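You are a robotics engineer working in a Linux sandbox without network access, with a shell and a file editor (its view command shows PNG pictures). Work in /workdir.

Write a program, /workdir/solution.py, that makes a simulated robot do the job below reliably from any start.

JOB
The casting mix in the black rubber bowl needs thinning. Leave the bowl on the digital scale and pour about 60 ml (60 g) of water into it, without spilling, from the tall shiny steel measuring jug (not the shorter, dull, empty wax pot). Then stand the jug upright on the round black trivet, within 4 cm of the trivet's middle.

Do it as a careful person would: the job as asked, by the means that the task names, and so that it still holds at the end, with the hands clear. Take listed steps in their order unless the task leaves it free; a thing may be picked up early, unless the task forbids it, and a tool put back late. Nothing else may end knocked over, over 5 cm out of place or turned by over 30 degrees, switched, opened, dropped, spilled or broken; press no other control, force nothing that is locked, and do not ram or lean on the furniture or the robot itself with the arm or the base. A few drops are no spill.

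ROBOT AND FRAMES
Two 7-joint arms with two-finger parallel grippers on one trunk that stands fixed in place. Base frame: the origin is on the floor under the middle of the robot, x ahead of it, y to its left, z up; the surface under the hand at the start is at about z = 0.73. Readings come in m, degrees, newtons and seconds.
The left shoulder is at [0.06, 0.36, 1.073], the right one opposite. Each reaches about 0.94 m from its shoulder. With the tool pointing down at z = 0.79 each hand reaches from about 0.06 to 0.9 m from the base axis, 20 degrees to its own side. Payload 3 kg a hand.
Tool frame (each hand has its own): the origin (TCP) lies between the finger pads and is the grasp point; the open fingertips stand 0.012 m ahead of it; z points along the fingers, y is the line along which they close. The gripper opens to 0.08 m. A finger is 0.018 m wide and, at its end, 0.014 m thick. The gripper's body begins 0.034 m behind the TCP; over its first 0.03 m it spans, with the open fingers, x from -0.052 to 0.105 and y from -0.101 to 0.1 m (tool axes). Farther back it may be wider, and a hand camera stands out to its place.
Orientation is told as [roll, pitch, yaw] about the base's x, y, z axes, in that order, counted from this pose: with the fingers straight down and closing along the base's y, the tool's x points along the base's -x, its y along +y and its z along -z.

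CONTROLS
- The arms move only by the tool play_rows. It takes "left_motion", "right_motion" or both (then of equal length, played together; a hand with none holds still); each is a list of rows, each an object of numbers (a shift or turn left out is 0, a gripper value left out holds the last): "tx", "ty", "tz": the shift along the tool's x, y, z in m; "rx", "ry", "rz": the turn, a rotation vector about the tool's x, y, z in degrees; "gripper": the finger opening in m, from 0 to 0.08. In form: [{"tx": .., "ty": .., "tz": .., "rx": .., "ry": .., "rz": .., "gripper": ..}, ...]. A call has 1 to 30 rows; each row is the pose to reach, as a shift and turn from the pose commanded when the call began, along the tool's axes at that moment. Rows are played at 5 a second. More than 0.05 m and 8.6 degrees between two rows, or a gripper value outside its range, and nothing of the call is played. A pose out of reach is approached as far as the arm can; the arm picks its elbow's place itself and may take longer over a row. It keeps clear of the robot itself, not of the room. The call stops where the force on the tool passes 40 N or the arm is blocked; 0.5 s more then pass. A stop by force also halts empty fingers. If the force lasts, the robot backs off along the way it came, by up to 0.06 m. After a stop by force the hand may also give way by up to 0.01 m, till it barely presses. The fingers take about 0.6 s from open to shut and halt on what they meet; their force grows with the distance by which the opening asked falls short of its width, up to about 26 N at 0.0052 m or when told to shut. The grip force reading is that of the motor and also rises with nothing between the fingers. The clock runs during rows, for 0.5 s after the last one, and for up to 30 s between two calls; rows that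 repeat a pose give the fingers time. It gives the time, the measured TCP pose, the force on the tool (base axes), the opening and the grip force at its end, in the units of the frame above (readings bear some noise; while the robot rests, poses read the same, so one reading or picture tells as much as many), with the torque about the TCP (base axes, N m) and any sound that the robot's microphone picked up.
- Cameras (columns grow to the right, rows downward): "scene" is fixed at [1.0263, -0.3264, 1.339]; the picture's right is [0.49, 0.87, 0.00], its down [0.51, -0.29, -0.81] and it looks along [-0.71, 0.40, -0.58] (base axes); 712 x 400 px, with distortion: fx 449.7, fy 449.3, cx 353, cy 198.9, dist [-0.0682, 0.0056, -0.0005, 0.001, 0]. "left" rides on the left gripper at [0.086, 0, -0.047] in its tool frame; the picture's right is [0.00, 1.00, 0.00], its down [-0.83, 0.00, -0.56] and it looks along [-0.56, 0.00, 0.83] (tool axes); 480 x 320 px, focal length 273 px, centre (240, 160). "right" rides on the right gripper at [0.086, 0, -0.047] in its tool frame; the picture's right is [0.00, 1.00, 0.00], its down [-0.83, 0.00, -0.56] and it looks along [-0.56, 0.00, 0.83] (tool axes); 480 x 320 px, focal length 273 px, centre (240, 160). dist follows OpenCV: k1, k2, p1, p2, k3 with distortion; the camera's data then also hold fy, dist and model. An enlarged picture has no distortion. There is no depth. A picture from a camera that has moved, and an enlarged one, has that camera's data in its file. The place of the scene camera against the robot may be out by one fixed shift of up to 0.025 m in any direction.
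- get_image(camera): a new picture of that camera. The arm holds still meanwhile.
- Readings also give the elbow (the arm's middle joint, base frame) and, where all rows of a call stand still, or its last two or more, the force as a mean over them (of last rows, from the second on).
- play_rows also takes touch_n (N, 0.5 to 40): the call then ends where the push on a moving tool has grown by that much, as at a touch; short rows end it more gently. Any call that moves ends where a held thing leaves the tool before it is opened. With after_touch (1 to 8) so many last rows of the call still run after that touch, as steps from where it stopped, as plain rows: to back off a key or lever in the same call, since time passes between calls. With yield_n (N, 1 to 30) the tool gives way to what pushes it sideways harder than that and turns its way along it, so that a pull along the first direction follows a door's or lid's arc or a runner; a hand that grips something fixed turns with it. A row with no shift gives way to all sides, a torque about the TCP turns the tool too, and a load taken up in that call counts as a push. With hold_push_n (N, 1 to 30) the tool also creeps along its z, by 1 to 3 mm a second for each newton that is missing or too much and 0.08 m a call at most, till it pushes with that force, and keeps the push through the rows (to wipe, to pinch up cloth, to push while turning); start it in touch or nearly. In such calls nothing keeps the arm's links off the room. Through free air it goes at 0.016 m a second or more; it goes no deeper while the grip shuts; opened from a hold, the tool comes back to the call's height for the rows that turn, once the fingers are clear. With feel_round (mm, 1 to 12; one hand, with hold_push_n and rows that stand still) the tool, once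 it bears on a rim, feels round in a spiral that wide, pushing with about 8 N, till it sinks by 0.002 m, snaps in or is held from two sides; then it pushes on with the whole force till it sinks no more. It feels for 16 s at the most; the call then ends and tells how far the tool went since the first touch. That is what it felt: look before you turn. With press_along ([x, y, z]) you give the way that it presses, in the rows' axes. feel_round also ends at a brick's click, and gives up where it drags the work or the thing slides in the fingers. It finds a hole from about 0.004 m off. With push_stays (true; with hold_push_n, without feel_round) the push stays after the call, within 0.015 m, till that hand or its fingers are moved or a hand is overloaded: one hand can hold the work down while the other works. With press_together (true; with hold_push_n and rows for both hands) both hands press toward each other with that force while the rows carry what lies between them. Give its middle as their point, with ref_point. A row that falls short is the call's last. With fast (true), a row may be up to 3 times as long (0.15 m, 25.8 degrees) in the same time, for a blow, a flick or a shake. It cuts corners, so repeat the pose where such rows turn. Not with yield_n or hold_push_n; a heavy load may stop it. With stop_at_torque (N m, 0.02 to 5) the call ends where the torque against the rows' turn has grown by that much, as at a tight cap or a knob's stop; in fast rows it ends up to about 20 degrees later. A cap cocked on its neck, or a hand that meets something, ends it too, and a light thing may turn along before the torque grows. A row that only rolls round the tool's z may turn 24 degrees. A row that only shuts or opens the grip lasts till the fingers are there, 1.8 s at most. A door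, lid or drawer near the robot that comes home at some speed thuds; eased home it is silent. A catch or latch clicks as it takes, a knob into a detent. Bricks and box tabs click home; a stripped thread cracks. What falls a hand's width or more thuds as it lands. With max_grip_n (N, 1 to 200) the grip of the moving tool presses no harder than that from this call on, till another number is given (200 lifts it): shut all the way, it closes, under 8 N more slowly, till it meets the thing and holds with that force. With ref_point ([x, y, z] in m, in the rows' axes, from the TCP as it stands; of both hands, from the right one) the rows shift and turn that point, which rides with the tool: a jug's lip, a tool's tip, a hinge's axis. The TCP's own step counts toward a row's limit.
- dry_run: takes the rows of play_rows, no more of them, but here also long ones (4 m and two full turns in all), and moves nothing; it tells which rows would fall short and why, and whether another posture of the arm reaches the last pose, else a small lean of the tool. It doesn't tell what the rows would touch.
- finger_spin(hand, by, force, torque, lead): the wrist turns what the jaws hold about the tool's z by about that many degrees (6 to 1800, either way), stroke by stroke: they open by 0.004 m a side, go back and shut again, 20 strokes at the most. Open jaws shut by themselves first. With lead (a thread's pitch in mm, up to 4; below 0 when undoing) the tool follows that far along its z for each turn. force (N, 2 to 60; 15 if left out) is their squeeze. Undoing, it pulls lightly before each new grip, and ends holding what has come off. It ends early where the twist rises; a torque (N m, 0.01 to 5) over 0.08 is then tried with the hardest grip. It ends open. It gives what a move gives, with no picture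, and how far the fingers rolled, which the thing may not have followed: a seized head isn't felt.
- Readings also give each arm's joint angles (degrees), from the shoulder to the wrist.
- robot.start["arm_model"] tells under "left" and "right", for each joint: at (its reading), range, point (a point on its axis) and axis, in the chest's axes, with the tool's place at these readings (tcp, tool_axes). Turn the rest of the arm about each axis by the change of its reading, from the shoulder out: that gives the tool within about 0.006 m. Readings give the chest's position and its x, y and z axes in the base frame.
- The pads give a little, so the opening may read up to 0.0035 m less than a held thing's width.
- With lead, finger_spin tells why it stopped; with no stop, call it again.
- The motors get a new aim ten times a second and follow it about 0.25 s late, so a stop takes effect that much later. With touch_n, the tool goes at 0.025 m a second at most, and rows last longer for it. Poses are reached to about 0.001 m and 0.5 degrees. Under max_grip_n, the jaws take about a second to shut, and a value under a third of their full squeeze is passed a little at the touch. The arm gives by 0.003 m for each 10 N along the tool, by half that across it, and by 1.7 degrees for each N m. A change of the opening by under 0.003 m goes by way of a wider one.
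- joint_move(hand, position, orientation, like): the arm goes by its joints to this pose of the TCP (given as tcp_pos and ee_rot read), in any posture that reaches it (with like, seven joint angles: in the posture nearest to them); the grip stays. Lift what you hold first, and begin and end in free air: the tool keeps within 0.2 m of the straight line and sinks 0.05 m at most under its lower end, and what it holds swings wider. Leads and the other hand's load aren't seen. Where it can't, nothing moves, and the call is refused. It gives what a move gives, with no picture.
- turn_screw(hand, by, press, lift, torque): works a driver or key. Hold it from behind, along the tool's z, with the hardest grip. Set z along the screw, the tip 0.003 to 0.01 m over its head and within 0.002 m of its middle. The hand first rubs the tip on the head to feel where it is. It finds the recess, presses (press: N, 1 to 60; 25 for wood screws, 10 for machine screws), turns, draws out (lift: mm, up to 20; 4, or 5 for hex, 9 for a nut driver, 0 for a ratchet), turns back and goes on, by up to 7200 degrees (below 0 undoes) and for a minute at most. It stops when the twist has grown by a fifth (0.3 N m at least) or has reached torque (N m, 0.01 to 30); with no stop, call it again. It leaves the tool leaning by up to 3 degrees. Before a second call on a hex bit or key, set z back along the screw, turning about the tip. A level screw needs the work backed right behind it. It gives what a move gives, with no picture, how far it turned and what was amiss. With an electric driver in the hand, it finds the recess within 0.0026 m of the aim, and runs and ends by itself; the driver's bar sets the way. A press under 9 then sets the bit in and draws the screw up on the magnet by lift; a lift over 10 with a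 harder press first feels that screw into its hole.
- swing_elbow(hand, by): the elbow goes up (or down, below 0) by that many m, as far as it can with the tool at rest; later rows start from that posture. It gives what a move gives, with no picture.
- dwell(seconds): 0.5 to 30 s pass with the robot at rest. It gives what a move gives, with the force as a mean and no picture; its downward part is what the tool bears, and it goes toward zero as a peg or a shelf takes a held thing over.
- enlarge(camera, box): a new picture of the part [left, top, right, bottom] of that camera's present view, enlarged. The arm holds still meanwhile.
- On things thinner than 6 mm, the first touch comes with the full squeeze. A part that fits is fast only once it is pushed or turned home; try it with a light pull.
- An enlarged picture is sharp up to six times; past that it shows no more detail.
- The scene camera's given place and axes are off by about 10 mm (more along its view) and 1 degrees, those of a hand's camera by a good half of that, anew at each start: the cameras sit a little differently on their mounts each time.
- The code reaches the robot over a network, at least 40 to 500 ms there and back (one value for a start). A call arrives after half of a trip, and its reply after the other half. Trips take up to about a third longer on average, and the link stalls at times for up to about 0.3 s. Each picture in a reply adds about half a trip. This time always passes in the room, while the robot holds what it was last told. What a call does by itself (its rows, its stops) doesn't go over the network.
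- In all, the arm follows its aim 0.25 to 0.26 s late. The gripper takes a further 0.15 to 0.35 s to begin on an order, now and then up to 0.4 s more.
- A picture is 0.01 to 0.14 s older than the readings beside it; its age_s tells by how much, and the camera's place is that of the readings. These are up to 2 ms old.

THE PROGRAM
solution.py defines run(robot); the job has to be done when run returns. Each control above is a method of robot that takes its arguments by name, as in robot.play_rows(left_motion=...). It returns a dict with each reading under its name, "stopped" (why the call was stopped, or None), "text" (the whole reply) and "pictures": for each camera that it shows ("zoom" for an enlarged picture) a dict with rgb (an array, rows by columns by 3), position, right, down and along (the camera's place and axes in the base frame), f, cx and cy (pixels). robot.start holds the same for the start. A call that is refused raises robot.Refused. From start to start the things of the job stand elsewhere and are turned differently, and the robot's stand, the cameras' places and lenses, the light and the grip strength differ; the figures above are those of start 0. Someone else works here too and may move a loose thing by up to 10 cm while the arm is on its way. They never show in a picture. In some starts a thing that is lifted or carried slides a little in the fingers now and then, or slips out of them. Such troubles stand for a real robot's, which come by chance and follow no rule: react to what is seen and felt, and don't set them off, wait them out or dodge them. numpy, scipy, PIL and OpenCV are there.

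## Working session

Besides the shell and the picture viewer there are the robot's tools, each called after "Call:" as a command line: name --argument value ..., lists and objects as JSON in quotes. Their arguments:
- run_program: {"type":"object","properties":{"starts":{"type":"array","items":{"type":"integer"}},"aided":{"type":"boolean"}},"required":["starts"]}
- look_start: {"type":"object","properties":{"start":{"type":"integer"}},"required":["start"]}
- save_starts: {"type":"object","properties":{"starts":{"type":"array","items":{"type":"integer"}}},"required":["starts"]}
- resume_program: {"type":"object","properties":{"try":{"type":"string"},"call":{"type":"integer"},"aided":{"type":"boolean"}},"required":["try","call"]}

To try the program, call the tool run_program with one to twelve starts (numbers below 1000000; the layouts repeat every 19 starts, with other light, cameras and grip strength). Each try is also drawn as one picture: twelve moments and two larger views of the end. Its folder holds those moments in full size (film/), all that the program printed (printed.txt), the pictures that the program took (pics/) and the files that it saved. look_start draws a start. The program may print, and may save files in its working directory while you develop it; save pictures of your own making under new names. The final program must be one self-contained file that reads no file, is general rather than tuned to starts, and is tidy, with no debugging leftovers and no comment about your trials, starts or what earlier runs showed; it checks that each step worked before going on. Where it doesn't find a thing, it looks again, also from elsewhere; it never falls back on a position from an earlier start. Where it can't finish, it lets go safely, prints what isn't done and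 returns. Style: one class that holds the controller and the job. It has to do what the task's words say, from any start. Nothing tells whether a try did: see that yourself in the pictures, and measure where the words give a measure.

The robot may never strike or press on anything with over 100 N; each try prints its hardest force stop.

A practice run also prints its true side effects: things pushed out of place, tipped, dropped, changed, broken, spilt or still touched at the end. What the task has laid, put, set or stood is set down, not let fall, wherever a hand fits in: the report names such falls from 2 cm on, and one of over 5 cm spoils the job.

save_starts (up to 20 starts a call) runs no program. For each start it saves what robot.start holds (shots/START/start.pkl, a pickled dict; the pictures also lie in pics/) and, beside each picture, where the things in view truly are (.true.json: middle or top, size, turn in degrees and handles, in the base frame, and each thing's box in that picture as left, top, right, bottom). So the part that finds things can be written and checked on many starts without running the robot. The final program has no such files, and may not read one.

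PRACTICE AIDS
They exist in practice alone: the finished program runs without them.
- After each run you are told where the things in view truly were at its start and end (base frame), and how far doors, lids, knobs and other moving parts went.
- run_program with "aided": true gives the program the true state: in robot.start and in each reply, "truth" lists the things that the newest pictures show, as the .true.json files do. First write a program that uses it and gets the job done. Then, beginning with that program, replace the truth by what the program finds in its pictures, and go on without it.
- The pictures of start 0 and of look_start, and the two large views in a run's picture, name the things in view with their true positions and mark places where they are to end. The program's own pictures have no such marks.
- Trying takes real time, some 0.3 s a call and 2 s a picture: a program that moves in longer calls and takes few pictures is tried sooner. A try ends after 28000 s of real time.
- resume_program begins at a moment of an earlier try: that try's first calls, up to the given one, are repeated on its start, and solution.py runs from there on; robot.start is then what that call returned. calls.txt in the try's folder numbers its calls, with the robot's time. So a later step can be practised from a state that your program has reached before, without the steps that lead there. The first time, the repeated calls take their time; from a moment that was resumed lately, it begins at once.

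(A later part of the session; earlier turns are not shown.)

View /workdir/v/a.png

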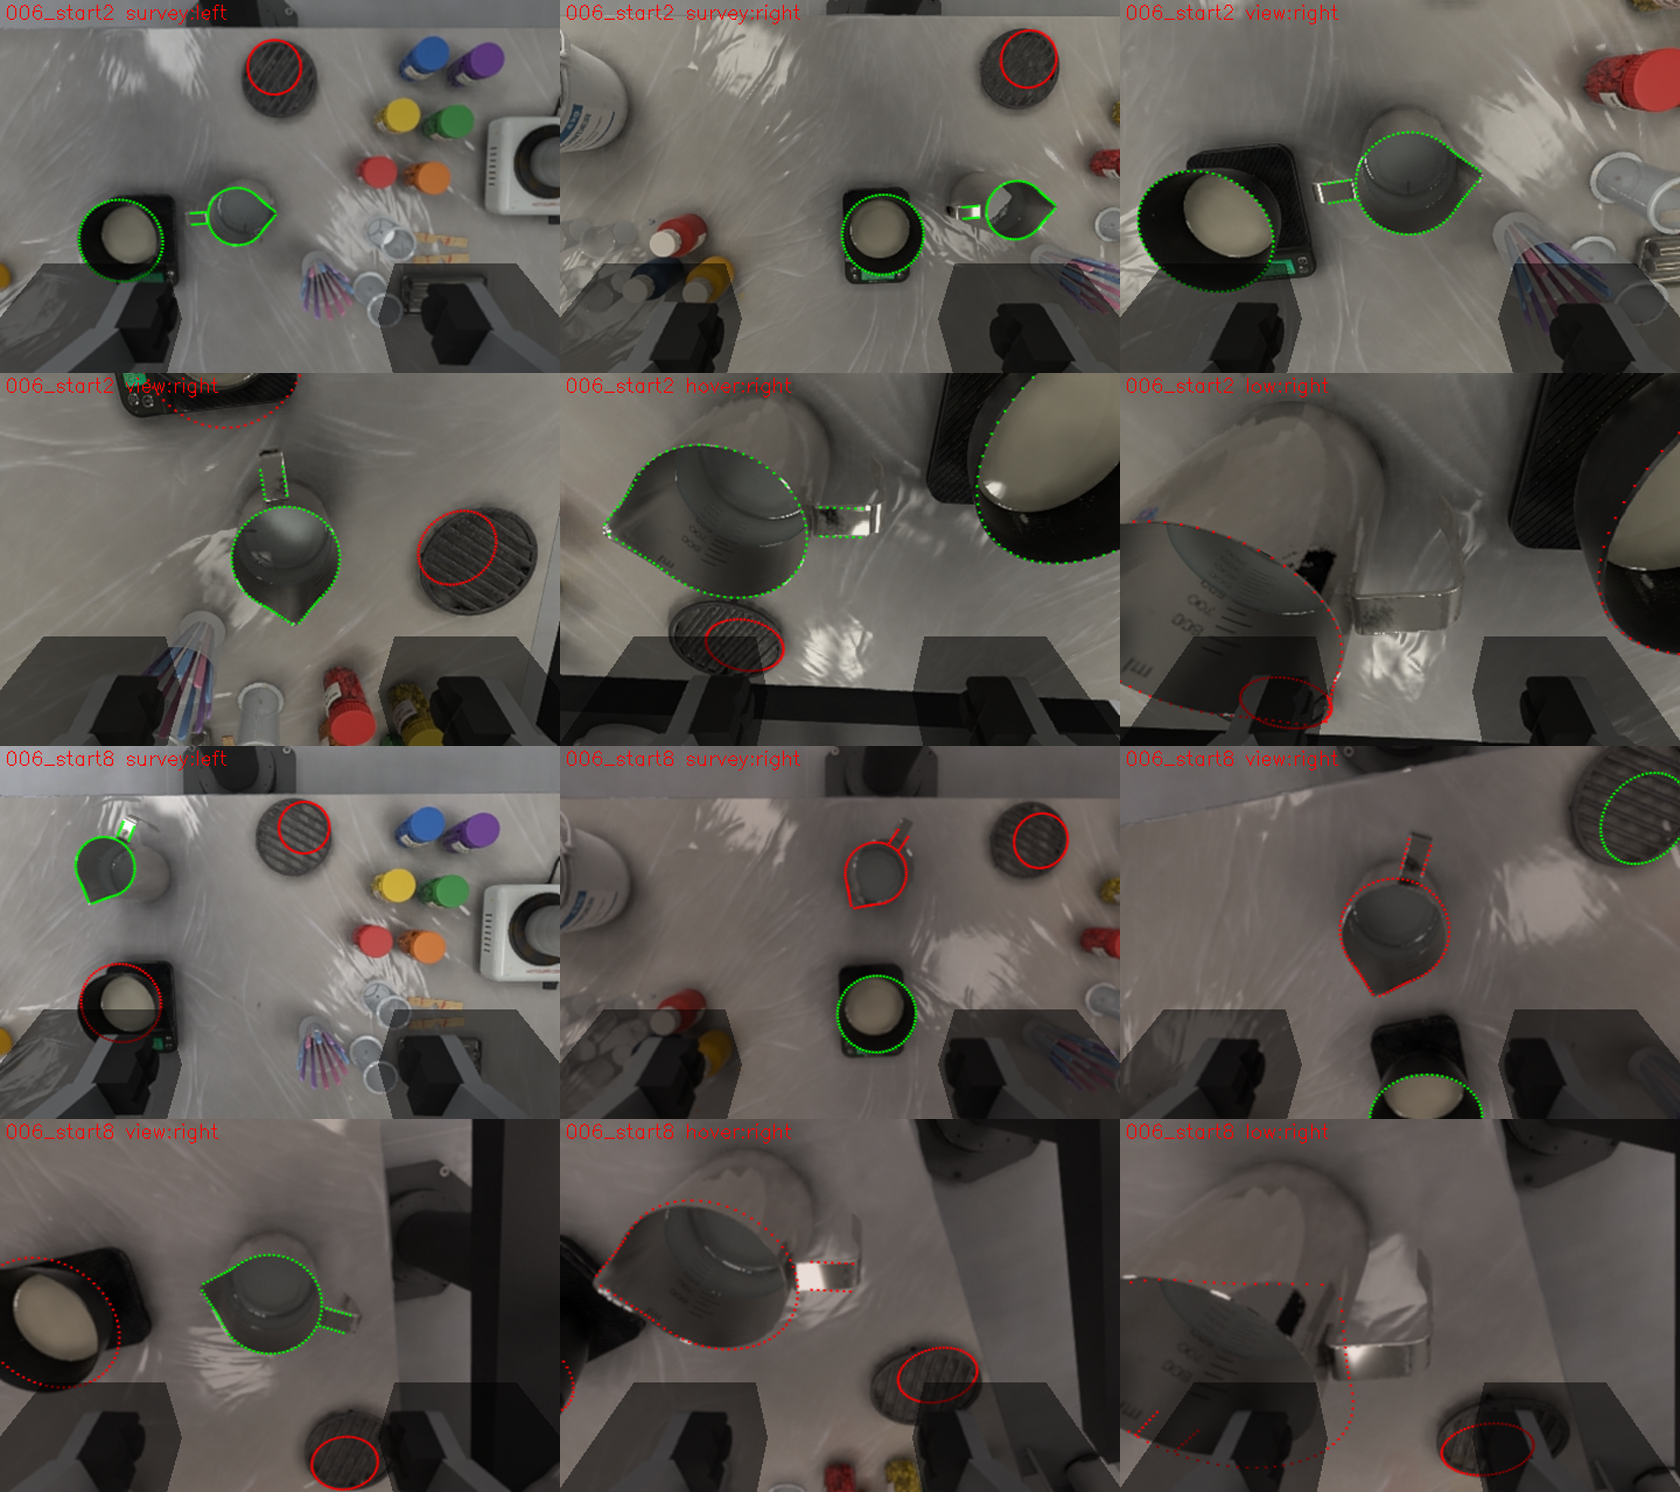

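```bash
cd /workdir && ls -la . src runs && cat src/head.py && cat src/motion.py
```

```text
.:
total 104
drwxr-xr-x  8 agent agent  4096 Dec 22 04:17 .
drwxr-xr-x 22 root  root   4096 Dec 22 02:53 ..
-rw-r--r--  1 agent agent 10373 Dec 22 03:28 aided.py
-rw-r--r--  1 agent agent  3350 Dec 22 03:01 base.py
-rw-r--r--  1 agent agent   479 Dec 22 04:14 data.py
-rw-r--r--  1 agent agent   982 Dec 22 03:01 exp1.py
-rw-r--r--  1 agent agent  1763 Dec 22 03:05 exp2.py
-rw-r--r--  1 agent agent  2800 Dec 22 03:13 exp3.py
-rw-r--r--  1 agent agent   823 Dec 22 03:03 mont.py
drwxr-xr-x  2 agent agent  4096 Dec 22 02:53 pics
drwxr-xr-x 15 agent agent  4096 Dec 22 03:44 runs
drwxr-xr-x 21 agent agent  4096 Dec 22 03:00 shots
-rw-r--r--  1 agent agent 22795 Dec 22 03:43 solution.py
drwxr-xr-x  2 agent agent  4096 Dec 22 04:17 src
drwxr-xr-x  3 agent agent  4096 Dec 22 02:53 start0
-rw-r--r--  1 agent agent  1230 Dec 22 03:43 t_plan.py
-rw-r--r--  1 agent agent  1650 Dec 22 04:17 t_vis.py
-rw-r--r--  1 agent agent  1219 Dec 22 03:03 tools.py
drwxr-xr-x  2 agent agent  4096 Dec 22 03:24 v

runs:
total 60
drwxr-xr-x 15 agent agent 4096 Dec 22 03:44 .
drwxr-xr-x  8 agent agent 4096 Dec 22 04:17 ..
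drwxr-xr-x  4 agent agent 4096 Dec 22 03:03 002_start0
drwxr-xr-x  4 agent agent 4096 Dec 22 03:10 003_start0
drwxr-xr-x  4 agent agent 4096 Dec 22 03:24 004_start0
drwxr-xr-x  4 agent agent 4096 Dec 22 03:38 005_start1
drwxr-xr-x  4 agent agent 4096 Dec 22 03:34 005_start4
drwxr-xr-x  4 agent agent 4096 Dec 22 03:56 006_start2
drwxr-xr-x  4 agent agent 4096 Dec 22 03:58 006_start3
drwxr-xr-x  4 agent agent 4096 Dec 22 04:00 006_start4
drwxr-xr-x  4 agent agent 4096 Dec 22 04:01 006_start5
drwxr-xr-x  4 agent agent 4096 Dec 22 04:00 006_start6
drwxr-xr-x  4 agent agent 4096 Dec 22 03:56 006_start7
drwxr-xr-x  4 agent agent 4096 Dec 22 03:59 006_start8
drwxr-xr-x  4 agent agent 4096 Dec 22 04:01 006_start9

src:
total 52
drwxr-xr-x 2 agent agent  4096 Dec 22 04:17 .
drwxr-xr-x 8 agent agent  4096 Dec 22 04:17 ..
-rw-r--r-- 1 agent agent  5291 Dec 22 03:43 aided_job.py
-rw-r--r-- 1 agent agent  2315 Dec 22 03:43 aided_tail.py
-rw-r--r-- 1 agent agent  2688 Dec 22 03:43 head.py
-rw-r--r-- 1 agent agent 12501 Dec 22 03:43 motion.py
-rw-r--r-- 1 agent agent 10348 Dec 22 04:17 vision.py
"""Pour 60 g of water from the steel jug into the bowl on the scale, then stand the jug on the trivet.

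Poses are [x, y, z, roll, pitch, yaw] in the base frame (m, degrees), with the yaw unwrapped so that
it also tells which way round the wrist turns. A jug pose is [x, y, z, heading]: the middle of its
foot and the direction of its spout.
"""
from collections import namedtuple

import cv2
import numpy as np
from scipy.optimize import least_squares
from scipy.spatial.transform import Rotation

WANTED_G = 60.0
TABLE_Z = 0.73

# Sizes of the things (m).
JUG_HEIGHT, JUG_RIM_R, JUG_FOOT_R, JUG_TIP_R = 0.138, 0.0465, 0.054, 0.0645
BOWL_R, BOWL_Z = 0.066, TABLE_Z + 0.116
TRIVET_R, TRIVET_Z = 0.049, TABLE_Z + 0.014
DISPLAY_Z = TABLE_Z + 0.020

UP = np.array([0.0, 0.0, 1.0])
TOOL_DOWN = np.diag([-1.0, 1.0, -1.0])
CAMERA_AT = np.array([0.086, 0.0, -0.047])
CAMERA_DIP = 55.67
HANDS = {"left": 1, "right": -1}
REACH = 0.76
CARRY_LIFT = 0.025
HOVER = 0.13

# A hold from above, closing along a radius of the jug: where on the jug (bearing from the handle,
# radius, height), which way round the hand is (side), the opening to come down with, the width held.
Hold = namedtuple("Hold", "bearing radius height side opening width")


def handle_hold(side):
    """One finger inside the rear wall, one behind the handle's bar: takes the jug's tipping moment."""
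    return Hold(0.0, 0.067, 0.110, side, 0.062, 0.047)


def rim_hold(bearing, side):
    """A pinch of the wall, good for shifting the jug where its handle can't be got at."""
    return Hold(bearing, 0.047, 0.116, side, 0.026, 0.004)


def turn(roll, pitch, yaw):
    return Rotation.from_euler("xyz", [roll, pitch, yaw], degrees=True).as_matrix()


def heading(degrees):
    angle = np.radians(degrees)
    return np.stack([np.cos(angle), np.sin(angle), np.zeros_like(angle)], -1)


def bearing_of(vector):
    return float(np.degrees(np.arctan2(vector[1], vector[0])))


def wrap(degrees):
    return (degrees + 180.0) % 360.0 - 180.0


def apart(a, b):
    return float(np.hypot(a[0] - b[0], a[1] - b[1]))


def raised(pose, height):
    return np.r_[pose[:2], pose[2] + height, pose[3:]]


def between(a, b, step, angle):
    """Poses from a (left out) to b, at most step metres and angle degrees apart."""
    a, b = np.asarray(a, float), np.asarray(b, float)
    count = int(max(1, np.ceil(np.linalg.norm((b - a)[:3]) / step), np.ceil(np.linalg.norm((b - a)[3:]) / angle)))
    return [a + (b - a) * k / count for k in range(1, count + 1)]


class Setback(Exception):
    """A step went wrong in a way that a fresh look and a fresh hold can mend."""


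class GiveUp(Exception):
    """The job can't be finished safely."""


class ThinTheMix:
    def __init__(self, robot):
        self.robot = robot
        self.state = robot.start
        self.aim = {hand: self.measured(hand, 0.0) for hand in HANDS}
        chest = np.array(robot.start["chest position"], float)
        self.shoulder, self.yaw_middle, self.yaw_span = {}, {}, {}
        for hand in HANDS:
            model = robot.start["arm_model"][hand]
            self.shoulder[hand] = chest + model["point"][0]
            low, high = model["range"][6]
            self.yaw_middle[hand] = np.sign(model["axis"][6][2]) * (low + high) / 2
            self.yaw_span[hand] = (high - low) / 2
        self.mount = {hand: np.zeros(6) for hand in HANDS}
        self.bowl = self.trivet = self.display = self.jug = None
        self.clutter = np.zeros((0, 2))
        self.pourer, self.watcher = "right", "left"
        self.holder = self.hold = None
        self.weight = None
        self.first_reading = None
        self.poured = 0.0
        self.pour_done = self.jug_placed = False

    # ------------------------------------------------------------------ moving the arms

    def measured(self, hand, yaw_near):
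        pose = np.r_[self.state[hand + "_tcp_pos"], self.state[hand + "_ee_rot"]].astype(float)
        pose[5] = yaw_near + wrap(pose[5] - yaw_near)
        return pose

    def rows(self, hand, poses, grip=None):
        origin = self.aim[hand]
        axes = turn(*origin[3:]) @ TOOL_DOWN
        rows = []
        for pose in poses:
            shift = axes.T @ (pose[:3] - origin[:3])
            spin = Rotation.from_matrix(axes.T @ turn(*pose[3:]) @ TOOL_DOWN).as_rotvec(degrees=True)
            row = dict(zip(("tx", "ty", "tz", "rx", "ry", "rz"), map(float, [*shift, *spin])))
            if grip is not None:
                row["gripper"] = float(grip)
            rows.append(row)
        return rows

    def play(self, paths, grip=None, **options):
        """Plays a list of poses for each hand named; tells whether all of them got to their ends."""
        count = max(len(path) for path in paths.values())
        paths = {hand: list(path) + [path[-1]] * (count - len(path)) for hand, path in paths.items()}
        size = int(np.ceil(count / np.ceil(count / 24)))
        for first in range(0, count, size):
            parts = {hand: path[first:first + size] for hand, path in paths.items()}
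            motions = {hand + "_motion": self.rows(hand, part, grip) for hand, part in parts.items()}
            self.state = self.robot.play_rows(**motions, **options)
            arrived = not self.state["stopped"]
            for hand, part in parts.items():
                here = self.measured(hand, part[len(part) // 2][5])
                miss = here - part[-1]
                short = np.linalg.norm(miss[:3]) > 0.006 or np.abs(miss[3:]).max() > 2.5
                self.aim[hand] = here if short or self.state["stopped"] else part[-1]
                arrived = arrived and not short
            if not arrived:
                return False
        return True

    def move(self, hand, pose, step=0.04, angle=7.0, **options):
        return self.play({hand: between(self.aim[hand], pose, step, angle)}, **options)

    def set_grip(self, hand, opening):
        self.play({hand: [self.aim[hand]] * 4}, grip=opening)
        return self.state[hand + "_gripper_width"]

    def reaches(self, hand, poses):
        path, last = [], self.aim[hand]
        for pose in poses:
            path += between(last, pose, 2.0, 120.0)
            last = pose
        try:
            reply = self.robot.dry_run(**{hand + "_motion": self.rows(hand, path)})
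        except self.robot.Refused:
            return False
        return "fall short" not in reply["text"]

    def wrist_room(self, hand, pose):
        """Degrees by which a downward tool at this pose stays inside the last joint's range."""
        return self.yaw_span[hand] - abs(pose[5] - bearing_of(pose[:3] - self.shoulder[hand]) - self.yaw_middle[hand])

    def at_ease(self, hand, pose):
        return self.wrist_room(hand, pose) > 12 and 0.3 < apart(pose, self.shoulder[hand]) < REACH

    def load(self, hand, seconds):
        """The weight (N) that the hand bears."""
        self.state = self.robot.dwell(seconds=seconds)
        return -self.state[hand + "_mean force"][2]

    @staticmethod
    def viewpoint(target, bearing, dip, distance):
        """The tool pose whose camera looks at the target along this bearing, dip degrees below level."""
        angles = np.array([0.0, dip - CAMERA_DIP, bearing])
        along = turn(0, dip, bearing)[:, 0]
        return np.r_[target[:3] - distance * along - turn(*angles) @ TOOL_DOWN @ CAMERA_AT, angles]

    def park(self, hand):
        pose = np.r_[self.shoulder[hand] + [0.36, 0.16 * HANDS[hand], 0.11], 0.0, 0.0, 0.0]
        if np.abs(self.aim[hand] - pose).max() > 0.02:
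            self.move(hand, pose)

    # ------------------------------------------------------------------ planning the jug's way

    @staticmethod
    def tool_pose(jug, hold, tilt=0.0):
        point = hold.radius * heading(180.0 + hold.bearing) + hold.height * UP
        yaw = jug[3] + hold.bearing + 90.0 * hold.side
        return np.r_[jug[:3] + turn(0, tilt, jug[3]) @ point, hold.side * tilt, 0.0, yaw]

    def wound(self, hand, jug, hold):
        """The same jug pose, its heading wound to where the wrist can follow."""
        options = [jug + [0, 0, 0, 360.0 * k] for k in range(-2, 3)]
        return max(options, key=lambda option: self.wrist_room(hand, self.tool_pose(option, hold)))

    def room_for(self, points, radius):
        """How far discs round these points stay from the bowl and the clutter."""
        room = np.linalg.norm(points[:, :2] - self.bowl[:2], axis=1) - BOWL_R
        if len(self.clutter):
            room = np.minimum(room, np.linalg.norm(points[:, None, :2] - self.clutter, axis=2).min(1))
        return room - radius

    def clearance(self, jugs):
        """How far the jug at these poses, close over the table, stays from all that stands there."""
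        jugs = np.atleast_2d(jugs)
        ahead = heading(jugs[:, 3])
        parts = ((0.0, JUG_FOOT_R), (0.045, 0.018), (-0.072, 0.014), (-0.096, 0.014))
        room = np.min([self.room_for(jugs[:, :3] + reach * ahead, radius) for reach, radius in parts], axis=0)
        local = (jugs[:, :3] - self.bowl) @ turn(0, 0, bearing_of(self.display - self.bowl))
        off_scale = np.linalg.norm(np.maximum(np.abs(local[:, :2] - [0.027, 0.0]) - [0.095, 0.063], 0), axis=1)
        return np.minimum(room, off_scale - JUG_FOOT_R)

    def route(self, hand, hold, start, goal):
        """The best way for the jug, straight or by one point in between, as (cost, corner poses)."""
        routes = [[start, goal]]
        middle = (start + goal) / 2
        for dx in np.arange(-0.12, 0.121, 0.04):
            for dy in np.arange(-0.16, 0.161, 0.04):
                x, y = middle[0] + dx, middle[1] + dy
                if x > min(start[0], goal[0]) - 0.045:
                    routes.append([start, np.r_[x, y, start[2:]], np.r_[x, y, goal[2:]], goal])
                    routes.append([start, np.r_[x, y, middle[2:]], goal])
        needed = min(0.008, self.clearance([start, goal]).min() - 0.002)
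        best = (np.inf, None)
        for corners in routes:
            legs = list(zip(corners, corners[1:]))
            cost = sum(apart(a, b) for a, b in legs) + 0.02 * len(legs)
            if cost >= best[0]:
                continue
            path = np.array([start] + [pose for a, b in legs for pose in between(a, b, 0.015, 10.0)])
            room = self.clearance(path).min()
            over_trivet = np.mean(np.linalg.norm(path[:, :2] - self.trivet[:2], axis=1) < TRIVET_R + JUG_FOOT_R)
            cost += 12.0 * max(0.0, 0.03 - room) + 0.3 * over_trivet
            if room >= needed and cost < best[0] and all(self.at_ease(hand, self.tool_pose(p, hold)) for p in path[::2]):
                best = (cost, corners)
        return best

    def pour_pose(self, facing, tilt):
        """The jug pose at this tilt: the spout comes in over the bowl as the body swings clear of its rim."""
        stages = [0, 20, 40, 50, 75]
        back = np.interp(tilt, stages, [0.092, 0.056, 0.027, 0.021, 0.018])
        over = np.interp(tilt, stages, [0.050, 0.062, 0.058, 0.050, 0.034])
        tip = self.bowl - back * heading(facing) + over * UP
        return np.r_[tip - turn(0, tilt, facing) @ [JUG_TIP_R, 0.0, JUG_HEIGHT], facing]

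    def pouring_place(self):
        """Where the jug waits, upright, before it tips: beside the bowl, with the hand free to roll over."""
        hold = handle_hold(-HANDS[self.pourer])
        outward = bearing_of(self.bowl - self.shoulder[self.pourer])
        places = []
        for swing in (70, 55, 85, 40):
            facing = outward + swing * HANDS[self.pourer]
            place = np.r_[self.bowl[:2] - 0.17 * heading(facing)[:2], TABLE_Z + CARRY_LIFT, facing]
            places.append(self.wound(self.pourer, place, hold))
        for place in places:
            if self.clearance(place)[0] > 0.008 and self.at_ease(self.pourer, self.tool_pose(place, hold)):
                return place
        raise GiveUp("there is no room to pour beside the bowl")

    def can_hold(self, hand, jug, hold):
        pose = self.tool_pose(jug, hold)
        finger = jug[:3] + (hold.radius + hold.opening / 2 + 0.008) * heading(jug[3] + 180.0 + hold.bearing)
        return self.at_ease(hand, pose) and self.room_for(finger[None], 0.013)[0] > 0.0

    def staging_plan(self, hand, hold):
        """Where this hand could put the jug down so that the pouring hand gets its handle, as (cost, goal)."""
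        start = self.wound(hand, self.jug, hold)
        best = (np.inf, None)
        if not self.can_hold(hand, start, hold):
            return best
        final_hold = handle_hold(-HANDS[self.pourer])
        place = self.pouring_place()
        goals = []
        for share in (0.0, 0.3, 0.6, 1.0):
            for spin in np.arange(-180, 181, 20):
                goal = np.r_[start[:2] + share * (place[:2] - start[:2]), TABLE_Z, start[3] + spin]
                later = self.wound(self.pourer, goal, final_hold)
                pose = self.tool_pose(later, final_hold)
                if (self.wrist_room(self.pourer, pose) > 30 and apart(pose, self.shoulder[self.pourer]) < REACH - 0.025
                        and self.at_ease(hand, self.tool_pose(goal, hold)) and self.clearance(goal)[0] > 0.018
                        and apart(goal, self.trivet) > TRIVET_R + JUG_FOOT_R + 0.008):
                    goals.append((apart(start, goal) + 0.002 * abs(spin), goal))
        for effort, goal in sorted(goals, key=lambda entry: entry[0])[:4]:
            cost = effort + self.route(hand, hold, start, goal)[0]
            if cost < best[0]:
                best = (cost, goal)
        return best

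    def plan_hold(self):
        """(hand, hold, goal): the pouring hold if that can be had (goal None), else a hold to shift the jug by."""
        hold = handle_hold(-HANDS[self.pourer])
        start = self.wound(self.pourer, self.jug, hold)
        if self.can_hold(self.pourer, start, hold):
            goal = self.trivet_place(start[3]) if self.pour_done else self.pouring_place()
            if self.route(self.pourer, hold, start, goal)[1] is not None:
                return self.pourer, hold, None
        for holds in ([handle_hold(side) for side in (1, -1)],
                      [rim_hold(bearing, side) for bearing in (60, -60, 110, -110) for side in (1, -1)]):
            plans = [(*self.staging_plan(hand, hold), hand, hold) for hand in HANDS for hold in holds]
            cost, goal, hand, hold = min(plans, key=lambda plan: plan[0] + 0.1 * (plan[2] != self.pourer))
            if goal is not None:
                return hand, hold, goal
        raise GiveUp("no hand can get hold of the jug where it stands")

    def trivet_place(self, facing):
        """The jug pose over the trivet that needs least turning from this heading."""
        hold = handle_hold(-HANDS[self.pourer])
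        options = [np.r_[self.trivet[:2], TRIVET_Z + 0.016, facing + spin] for spin in sorted(range(-180, 181, 15), key=abs)]
        options = [jug for jug in options if self.at_ease(self.pourer, self.tool_pose(jug, hold))]
        if not options:
            raise GiveUp("the trivet is out of reach")
        return max(options, key=lambda jug: min(self.clearance(jug)[0], 0.02))
```

```bash
cd /workdir && cat src/vision.py && cat src/aided_tail.py && cat src/aided_job.py
```

```text
# ---------------------------------------------------------------------- seeing

Outline = namedtuple("Outline", "points normals darker_inside")
Sighting = namedtuple("Sighting", "shot centre heading scale quality")


def ring(radius, count=72):
    out = heading(np.arange(count) * 360.0 / count)[:, :2]
    return Outline(np.c_[radius * out, np.zeros(count)], out, np.ones(count, bool))


def jug_outline():
    """The jug's mouth, drawn out to the spout along x, and the two edges of its handle's top."""
    angles = np.r_[np.arange(3.0, 36.0, 3.0), np.arange(37.5, 180.0, 5.0)]

    def edge(degrees):
        spout = np.clip(1.0 - degrees / 42.0, 0.0, None) ** 2.4
        return (JUG_RIM_R + (JUG_TIP_R - JUG_RIM_R) * spout)[:, None] * heading(degrees)

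    along = edge(angles + 0.5) - edge(angles - 0.5)
    normals = np.c_[along[:, 1], -along[:, 0]] / np.linalg.norm(along, axis=1)[:, None]
    strap = np.array([[-r, 0.0095, -0.016] for r in np.arange(0.053, 0.080, 0.004)])
    points = np.r_[edge(angles), strap]
    normals = np.r_[normals, np.tile([0.0, 1.0], (len(strap), 1))]
    darker = np.arange(len(points)) < len(angles)
    return Outline(np.r_[points, points * [1, -1, 1]], np.r_[normals, normals * [1, -1]], np.r_[darker, darker])


OUTLINES = {"jug": jug_outline(), "bowl": ring(BOWL_R), "trivet": ring(TRIVET_R)}


class Shot:
    """A hand camera's picture. `mount` corrects the camera's place: a shift and a turn in its own axes."""

    def __init__(self, picture, hand, opening, mount):
        self.hand = hand
        self.rgb = np.asarray(picture["rgb"], np.uint8)
        self.focal, self.middle = picture["f"], np.array([picture["cx"], picture["cy"]], float)
        self.given_position = np.array(picture["position"], float)
        self.given_axes = np.array([picture["right"], picture["down"], picture["along"]], float).T
        self.position, self.axes = self.corrected(mount)
        self.level = np.log(cv2.cvtColor(self.rgb, cv2.COLOR_RGB2GRAY).astype(np.float32) + 12.0)
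        self.open_view = np.ones(self.level.shape, np.float32)
        to_tool = self.given_axes @ turn(0, 0, 90).T @ turn(0, 90 - CAMERA_DIP, 0)
        for side in (1, -1):
            finger = [[x, side * (opening / 2 + y), z] for x in (-0.014, 0.014) for y in (-0.006, 0.03) for z in (-0.025, 0.018)]
            self.hide(self.position + (np.array(finger) - CAMERA_AT) @ to_tool.T)

    def corrected(self, mount):
        return (self.given_position + self.given_axes @ mount[:3],
                self.given_axes @ Rotation.from_rotvec(mount[3:]).as_matrix())

    def project(self, points):
        local = (points - self.position) @ self.axes
        return self.middle + self.focal * local[..., :2] / np.maximum(local[..., 2:], 1e-3)

    def on_plane(self, pixels, height, source=None):
        """Where the rays through these pixels meet the level plane at this height."""
        pixels = np.asarray(pixels, float)
        rays = np.concatenate([(pixels - self.middle) / self.focal, np.ones(pixels.shape[:-1] + (1,))], -1) @ self.axes.T
        return self.position + rays * (height - self.position[2]) / np.minimum(rays[..., 2:], -1e-3)

    def hide(self, points):
        """Marks what the convex body with these corners covers as not seen."""
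        hull = cv2.convexHull(np.clip(self.project(points), -5000, 5000).astype(np.int32))
        cv2.fillConvexPoly(self.open_view, hull, 0.0)

    def sample(self, image, points, border=cv2.BORDER_REPLICATE):
        pixels = self.project(points).astype(np.float32)
        return cv2.remap(image, pixels[..., 0], pixels[..., 1], cv2.INTER_LINEAR, borderMode=border)

    def sees(self, points):
        return self.sample(self.open_view, points, cv2.BORDER_CONSTANT) > 0.99

    def pixel_size(self, point):
        return float(np.linalg.norm(point - self.position) / self.focal)

    def plan_view(self, corner, shape, cell):
        """The picture laid on a level plane: its points, log brightness, edge directions and what is seen."""
        rows, columns = np.mgrid[:shape[0], :shape[1]]
        points = corner + cell * np.stack([rows, columns, np.zeros(shape)], -1)
        blur = 0.9 * max(1.0, self.pixel_size(points[shape[0] // 2, shape[1] // 2]) / cell)
        level = cv2.GaussianBlur(self.sample(self.level, points), (0, 0), min(blur, 2.0))
        seen = self.sees(points)
        slope = np.stack(np.gradient(level), -1) / cell
        edges = slope / np.hypot(np.linalg.norm(slope, axis=2), 9.0)[..., None] * seen[..., None]
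        return points, level, edges.astype(np.float32), seen


def ring_scores(shot, name, corner, shape, cell):
    """For each cell of a level plane: how much it looks like the middle of this round thing, and how much of it is seen."""
    radius = {"jug": JUG_RIM_R, "bowl": BOWL_R, "trivet": TRIVET_R}[name]
    _, level, edges, seen = shot.plan_view(corner, shape, cell)
    half = int(1.45 * radius / cell)
    offsets = np.moveaxis(np.mgrid[-half:half + 1, -half:half + 1], 0, -1) * cell
    reach = np.linalg.norm(offsets, axis=2) + 1e-9
    seen = seen.astype(np.float32)

    def spread(image, weights):
        return cv2.filter2D(image, -1, weights.astype(np.float32), borderType=cv2.BORDER_CONSTANT)

    def mean_level(inner, outer):
        band = (reach >= inner * radius) & (reach < outer * radius)
        return spread(level * seen, band) / np.maximum(spread(seen, band), 1.0)

    band = np.exp(-0.5 * ((reach - radius) / cell) ** 2)
    band /= band.sum()
    share = spread(seen, band)
    score = sum(spread(edges[..., k], band * offsets[..., k] / reach) for k in (0, 1)) / np.maximum(share, 0.6)
    table = np.median(level[seen > 0]) if seen.any() else 0.0
    if name == "bowl":
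        dark = table - mean_level(0.78, 0.95)
        score += 0.5 * np.clip(dark / 0.8, 0, 1) + 0.5 * np.clip((mean_level(0, 0.5) - mean_level(0.78, 0.95)) / 0.6, -1, 1) - 0.6
    elif name == "trivet":
        score -= 0.6 * np.clip(1 - (mean_level(1.1, 1.4) - np.maximum(mean_level(0, 0.5), mean_level(0.5, 0.9))) / 0.3, 0, 1)
    else:
        score -= 0.5 * np.clip((table - mean_level(0, 0.9) - 0.6) / 0.4, 0, 1)
    return score, share


def peaks(score, count, spacing):
    score = score.copy()
    found = []
    for _ in range(count):
        row, column = np.unravel_index(np.argmax(score), score.shape)
        found.append((row, column, float(score[row, column])))
        score[max(0, row - spacing):row + spacing + 1, max(0, column - spacing):column + spacing + 1] = -9.0
    return found


def placed(outline, centre, facing, scale=1.0):
    axes = turn(0, 0, facing)
    return centre + scale * outline.points @ axes.T, np.c_[outline.normals, np.zeros(len(outline.normals))] @ axes.T


def match_outline(shot, outline, guess, facings, slack):
    """The place within slack of the guess, and the facing among those given, where the outline best meets the edges."""
    cell = 0.001 if shot.pixel_size(guess) < 0.0012 else 0.0015
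    steps, margin = int(slack / cell), int(0.11 / cell)
    size = 2 * (steps + margin) + 1
    corner = guess - (steps + margin) * cell * np.array([1.0, 1.0, 0.0])
    edges = shot.plan_view(corner, (size, size), cell)[2]
    best = (-np.inf, guess, facings[0])
    for facing in facings:
        points, normals = placed(outline, guess, facing)
        cells = np.rint((shot.on_plane(shot.project(points), guess[2]) - corner)[:, :2] / cell).astype(int) - steps
        cells = np.clip(cells, 0, size - 2 * steps - 1)
        window = np.lib.stride_tricks.sliding_window_view(edges, (2 * steps + 1, 2 * steps + 1), (0, 1))[cells[:, 0], cells[:, 1]]
        outward = np.einsum("nkij,nk->nij", window, normals[:, :2].astype(np.float32))
        agree = outward ** 2 - 0.5 * (window ** 2).sum(1) + 0.35 * outward * outline.darker_inside[:, None, None]
        score = agree.mean(0)
        row, column, value = peaks(score, 1, 1)[0]
        if value > best[0]:
            best = (value, guess + cell * np.array([row - steps, column - steps, 0.0]), facing)
    return best[1:]


def fit_outline(shot, name, guess, facings=(0.0,), slack=0.015):
    """A Sighting of the thing near the guess; its quality is the share of the visible outline that lies on edges."""
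    outline = OUTLINES[name]
    centre, facing = match_outline(shot, outline, np.asarray(guess, float), facings, slack)
    pixel = shot.pixel_size(centre)
    smooth = cv2.GaussianBlur(shot.level, (0, 0), max(0.8, 0.0005 / pixel))
    unit = max(pixel, 0.0007)
    scale, quality = 1.0, 0.0
    for width in (3.0, 2.0, 1.5, 1.5):
        points, normals = placed(outline, centre, facing, scale)
        offsets = np.linspace(-width - 1, width + 1, 33) * unit
        probes = points[:, None] + offsets[None, :, None] * normals[:, None]
        seen = shot.sees(probes).all(1)
        if seen.mean() < 0.25:
            return Sighting(shot, centre, facing, 1.0, 0.0)
        sideways = np.cross(normals, UP)[:, None] * unit
        profile = np.mean([shot.sample(smooth, probes + k * sideways) for k in (-1, 0, 1)], axis=0)
        slope = np.gradient(profile, axis=1) * unit / (offsets[1] - offsets[0])
        strength = np.where(outline.darker_inside[:, None], np.maximum(slope, -0.6 * slope), np.abs(slope))
        pick = np.argmax(strength * np.exp(-0.5 * (offsets / (width * unit)) ** 2), axis=1)
        shift, contrast = offsets[pick], strength[np.arange(len(pick)), pick]
        trust = seen * np.clip(contrast / 0.03, 0, 1)
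        arms = points - centre
        design = np.c_[normals[:, :2], np.cross(arms, normals)[:, 2], (arms * normals).sum(1)]
        stiffness = np.diag([1e-3, 1e-3, 1e-4, 0.004])
        step = np.zeros(4)
        for _ in range(5):
            miss = shift - design @ step
            weight = trust / (1 + (miss / (0.7 * unit)) ** 2)
            step = np.linalg.solve(design.T @ (design * weight[:, None]) + stiffness,
                                   design.T @ (weight * shift) + stiffness @ [0, 0, 0, 1 - scale])
        centre = centre + [step[0], step[1], 0.0]
        facing, scale = facing + np.degrees(step[2]), scale * (1 + step[3])
        crest = np.abs(offsets[np.argmax(strength, axis=1)] - design @ step) < unit
        quality = float((trust * crest).sum() / max(seen.sum(), 0.45 * len(seen)))
    return Sighting(shot, centre, facing, scale, quality)


import pickle
class Spy:
    """logs truth"""
    def __init__(s,robot):
        s.r=robot; s.start=robot.start; s.Refused=robot.Refused; s.T={}; s.log=[]; s.tag='start'; s.job=None; s.rel=None; s.last=robot.start; s.note(robot.start,'start')
    def __getattr__(s,name):
        def call(**k):
            rep=getattr(s.r,name)(**k); s.note(rep,name)
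            for n,c in rep.get('pictures',{}).items():
                d={a:b for a,b in c.items() if a!='rgb'}; d.update(png=cv2.imencode('.png',c['rgb'])[1],tag=s.tag+':'+k.get('camera',n),zoom=n=='zoom',truth={a:dict(b) for a,b in s.T.items() if 'p' in b},time=s.last['time'],tcp={h:np.r_[s.last[h+'_tcp_pos'],s.last[h+'_ee_rot']] for h in HANDS}); s.log.append(d)
            return rep
        return call
    def note(s,rep,tag):
        if 'left_tcp_pos' in rep: s.last=rep
        held=s.job and s.job.holder; tag=s.tag+'/'+tag
        for x in rep.get('truth',[]):
            n=x['name']; o=s.T.get(n)
            if n in ('steel measuring jug','rubber mixing bowl','trivet','digital scale'):
                x['p']=np.array(x.get('centre',x.get('top')))
                if o is not None and np.linalg.norm((o['p']-x['p'])[:2])>0.006 and not (held and 'jug' in n):
                    print('MOVED',n,o['p'],x['p'],o['yaw'],x['yaw'],'at',tag,s.last['time'],{h:s.last[h+'_tcp_pos'] for h in HANDS})
                s.T[n]=x
            elif 'stick' in n or 'lid' in n or 'cap' in n: s.T[n+str(np.round(x['centre'],2))]=x
        if held and 'left_tcp_pos' in rep and 'steel measuring jug' in s.T:
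            q=np.r_[rep[held+'_tcp_pos'],rep[held+'_ee_rot']]; j=s.T['steel measuring jug']; rel=np.r_[(turn(*q[3:])@TOOL_DOWN).T@(j['p']-q[:3])*1000,j['tilt']-abs(q[3]),wrap(j['yaw']-q[5]+90)%180-90]
            if s.rel is None or np.abs(rel-s.rel)[:3].max()>2.5: print(' rel',tag,rep['time'],rel.round(0),'w',rep[held+'_gripper_width'],'F',rep[held+'_contact_force'][2],'T',rep[held+'_wrist_torque'],'roll',round(q[3]),'z',q[2]); s.rel=rel
        else:
            if not held: s.rel=None
        if rep.get('stopped') and 'as much as' not in rep['stopped']: print('STOP',tag,rep['stopped'])
        if 'sound' in rep.get('text','') or 'hear' in rep.get('text',''): print('SOUND',tag,[l for l in rep['text'].split('\n') if 'sound' in l or 'hear' in l])
def proj(c,P):
    d=np.asarray(P,float)-c['position']; z=d@c['along']
    return np.stack([c['cx']+c['f']*(d@c['right'])/z,c['cy']+c['f']*(d@c['down'])/z],-1)
class Aided(ThinTheMix):
    def tag(s,t): s.robot.tag=t
    def pic(s,h,t):
        s.tag(t); c=s.robot.get_image(camera=h)['pictures'][h]; s.upd(); return c
    def upd(s):
        T=s.robot.T
        s.bowl=np.r_[T['rubber mixing bowl']['p'][:2],BOWL_Z]; s.trivet=np.r_[T['trivet']['p'][:2],TRIVET_Z]; s.display=s.bowl+[0.099,0.003,-0.096]
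        s.clutter=np.array([x['centre'][:2] for x in T.values() if 'p' not in x]).reshape(-1,2)
    def truejug(s):
        j=s.robot.T['steel measuring jug']; return np.r_[j['centre'][:2]-0.0125*heading(j['yaw'])[:2],j['foot_top_z'][0],j['yaw']+180]
    def views(s,h):
        s.park([o for o in HANDS if o!=h][0])
        for d in (-45,45):
            j=s.truejug(); az=bearing_of(j[:3]-s.shoulder[h])
            for e in (72,60,50):
                q=s.viewpoint(j[:3]+JUG_HEIGHT*UP,az+d,e,0.27)
                if s.reaches(h,[q]): break
            s.tag('toview'); s.move(h,q); s.pic(h,'view')
        s.jug=s.truejug()
    def pick(s,h,hold):
        jug=s.wound(h,s.jug,hold); g=s.tool_pose(jug,hold)
        for hi,t in ((HOVER,'hover'),(0.055,'low')):
            s.tag('to'+t)
            if not s.move(h,raised(g,hi),grip=hold.opening): raise Setback('no hover')
            s.pic(h,t)
            if apart(s.truejug(),jug)>0.004: raise Setback('moved')
        s.tag('down')
        if not s.move(h,g,step=0.01,touch_n=3): raise Setback('blocked')
        s.holder,s.hold,s.jug=h,hold,jug; s.tag('shut')
        w=s.set_grip(h,max(0,hold.width-0.009)); print('grip',w,s.state[h+'_grasp_force'])
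        s.carry([jug,raised(jug,CARRY_LIFT)],'lift',0.006); print('weight',s.load(h,3),s.state[h+'_wrist_torque']); s.pic(h,'held')
    def carry(s,corners,t,step=0.012):
        s.tag(t)
        for a,b in zip(corners,corners[1:]):
            ok=s.play({s.holder:[s.tool_pose(p,s.hold) for p in between(a,b,step,5)]})
            if not ok or s.state[s.holder+'_contact_force'][2]>-5: raise Setback('carry '+t)
            s.jug=b
    def goto(s,goal,t):
        c,r=s.route(s.holder,s.hold,s.jug,goal); print('route',round(c,2),np.round(r,2).tolist() if r else r); s.carry(r,t)
    def put(s):
        h=s.holder; s.tag('put'); s.move(h,raised(s.aim[h],-0.04),step=0.004,touch_n=6); print('put at',s.state[h+'_tcp_pos'][2],s.state[h+'_contact_force']); s.free()
    def free(s):
        for h in HANDS:
            if s.holder==h: s.holder=None; s.tag('open'); s.set_grip(h,s.hold.opening)
            if s.aim[h][2]<0.96: s.move(h,np.r_[s.aim[h][:2],0.98,s.aim[h][3:]],step=0.02); s.pic(h,'after')
    def tilt(s,f,a,b,st,t):
        s.tag(t)
        if not s.play({s.pourer:[s.tool_pose(s.pour_pose(f,x[3]),s.hold,x[3]) for x in between([0,0,0,a],[0,0,0,b],1,st)]}): raise GiveUp('tilt')
    def pour(s):
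        P,O=s.pourer,s.watcher; place=s.pouring_place(); s.goto(place,'carry'); f=place[3]; D=s.display
        for az,el,dist in ((-80,55,0.42),(-80,50,0.45),(-75,48,0.5),(-70,45,0.55),(-65,45,0.6),(-60,45,0.65)):
            q=s.viewpoint(D,az,el,dist)
            if s.reaches(O,[q]): break
        print('observer',az,el,dist,'facing',round(f)); s.tag('observe')
        s.move(O,q); c=s.pic(O,'obs'); u=proj(c,D); box=[int(u[0]-40),int(u[1]-27),int(u[0]+40),int(u[1]+27)]
        def disp(t): s.tag(t); s.robot.enlarge(camera=O,box=box)
        disp('disp0'); s.carry([place,s.pour_pose(f,0)],'pre',0.008)
        for a in (0,15,30): s.tilt(f,a,a+15,1.0,'tilt')
        s.pic(O,'obs45'); s.pic(P,'held45'); th=45
        for t in (48,50,51.3,52.5,53.4,54.3):
            s.tilt(f,th,t,0.25,'pour'); th=t; s.load(P,2); disp('disp%.1f'%t)
        s.tilt(f,th,40,1.5,'untilt'); s.tilt(f,40,0,2,'untilt'); s.pour_done=True; disp('dispend')
        s.carry([s.pour_pose(f,0),place],'back',0.008); s.pic(P,'held2')
    def run(s):
        s.tag('tosurvey')
        s.play({h:between(s.aim[h],s.viewpoint(np.array([0.542,0.17*g,0.868]),0,85,0.484),0.04,7) for h,g in HANDS.items()})
        s.pic('left','survey'); s.pic('right','survey')
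        for attempt in range(7):
            try:
                s.views(s.pourer); h,hold,goal=s.plan_hold()
                if goal is not None:
                    print('stage',h,hold,goal.round(2))
                    if h!=s.pourer: s.views(h)
                s.pick(h,hold)
                if goal is not None:
                    s.goto(raised(goal,CARRY_LIFT),'stage'); s.put(); continue
                if not s.pour_done:
                    s.pour()
                    s.move(s.watcher,s.viewpoint(np.array([0.45,0.1,0.8]),-60,60,0.55)); s.pic(s.watcher,'triv'); s.park(s.watcher)
                for k in range(3):
                    g=s.trivet_place(s.jug[3]); s.carry([s.jug,np.r_[s.jug[:2],g[2],s.jug[3]]],'raise'); s.goto(g,'totrivet'); s.pic(h,'over')
                    if apart(g,s.trivet)<0.005: break
                s.put(); print('END jug-trivet',(s.truejug()[:3]-s.trivet).round(3)); return
            except Setback as e:
                print('SETBACK',e); s.free()
def run(robot):
    spy=Spy(robot); a=Aided(spy); spy.job=a
    try: a.run()
    finally: pickle.dump(spy.log,open('log.pkl','wb'))
```

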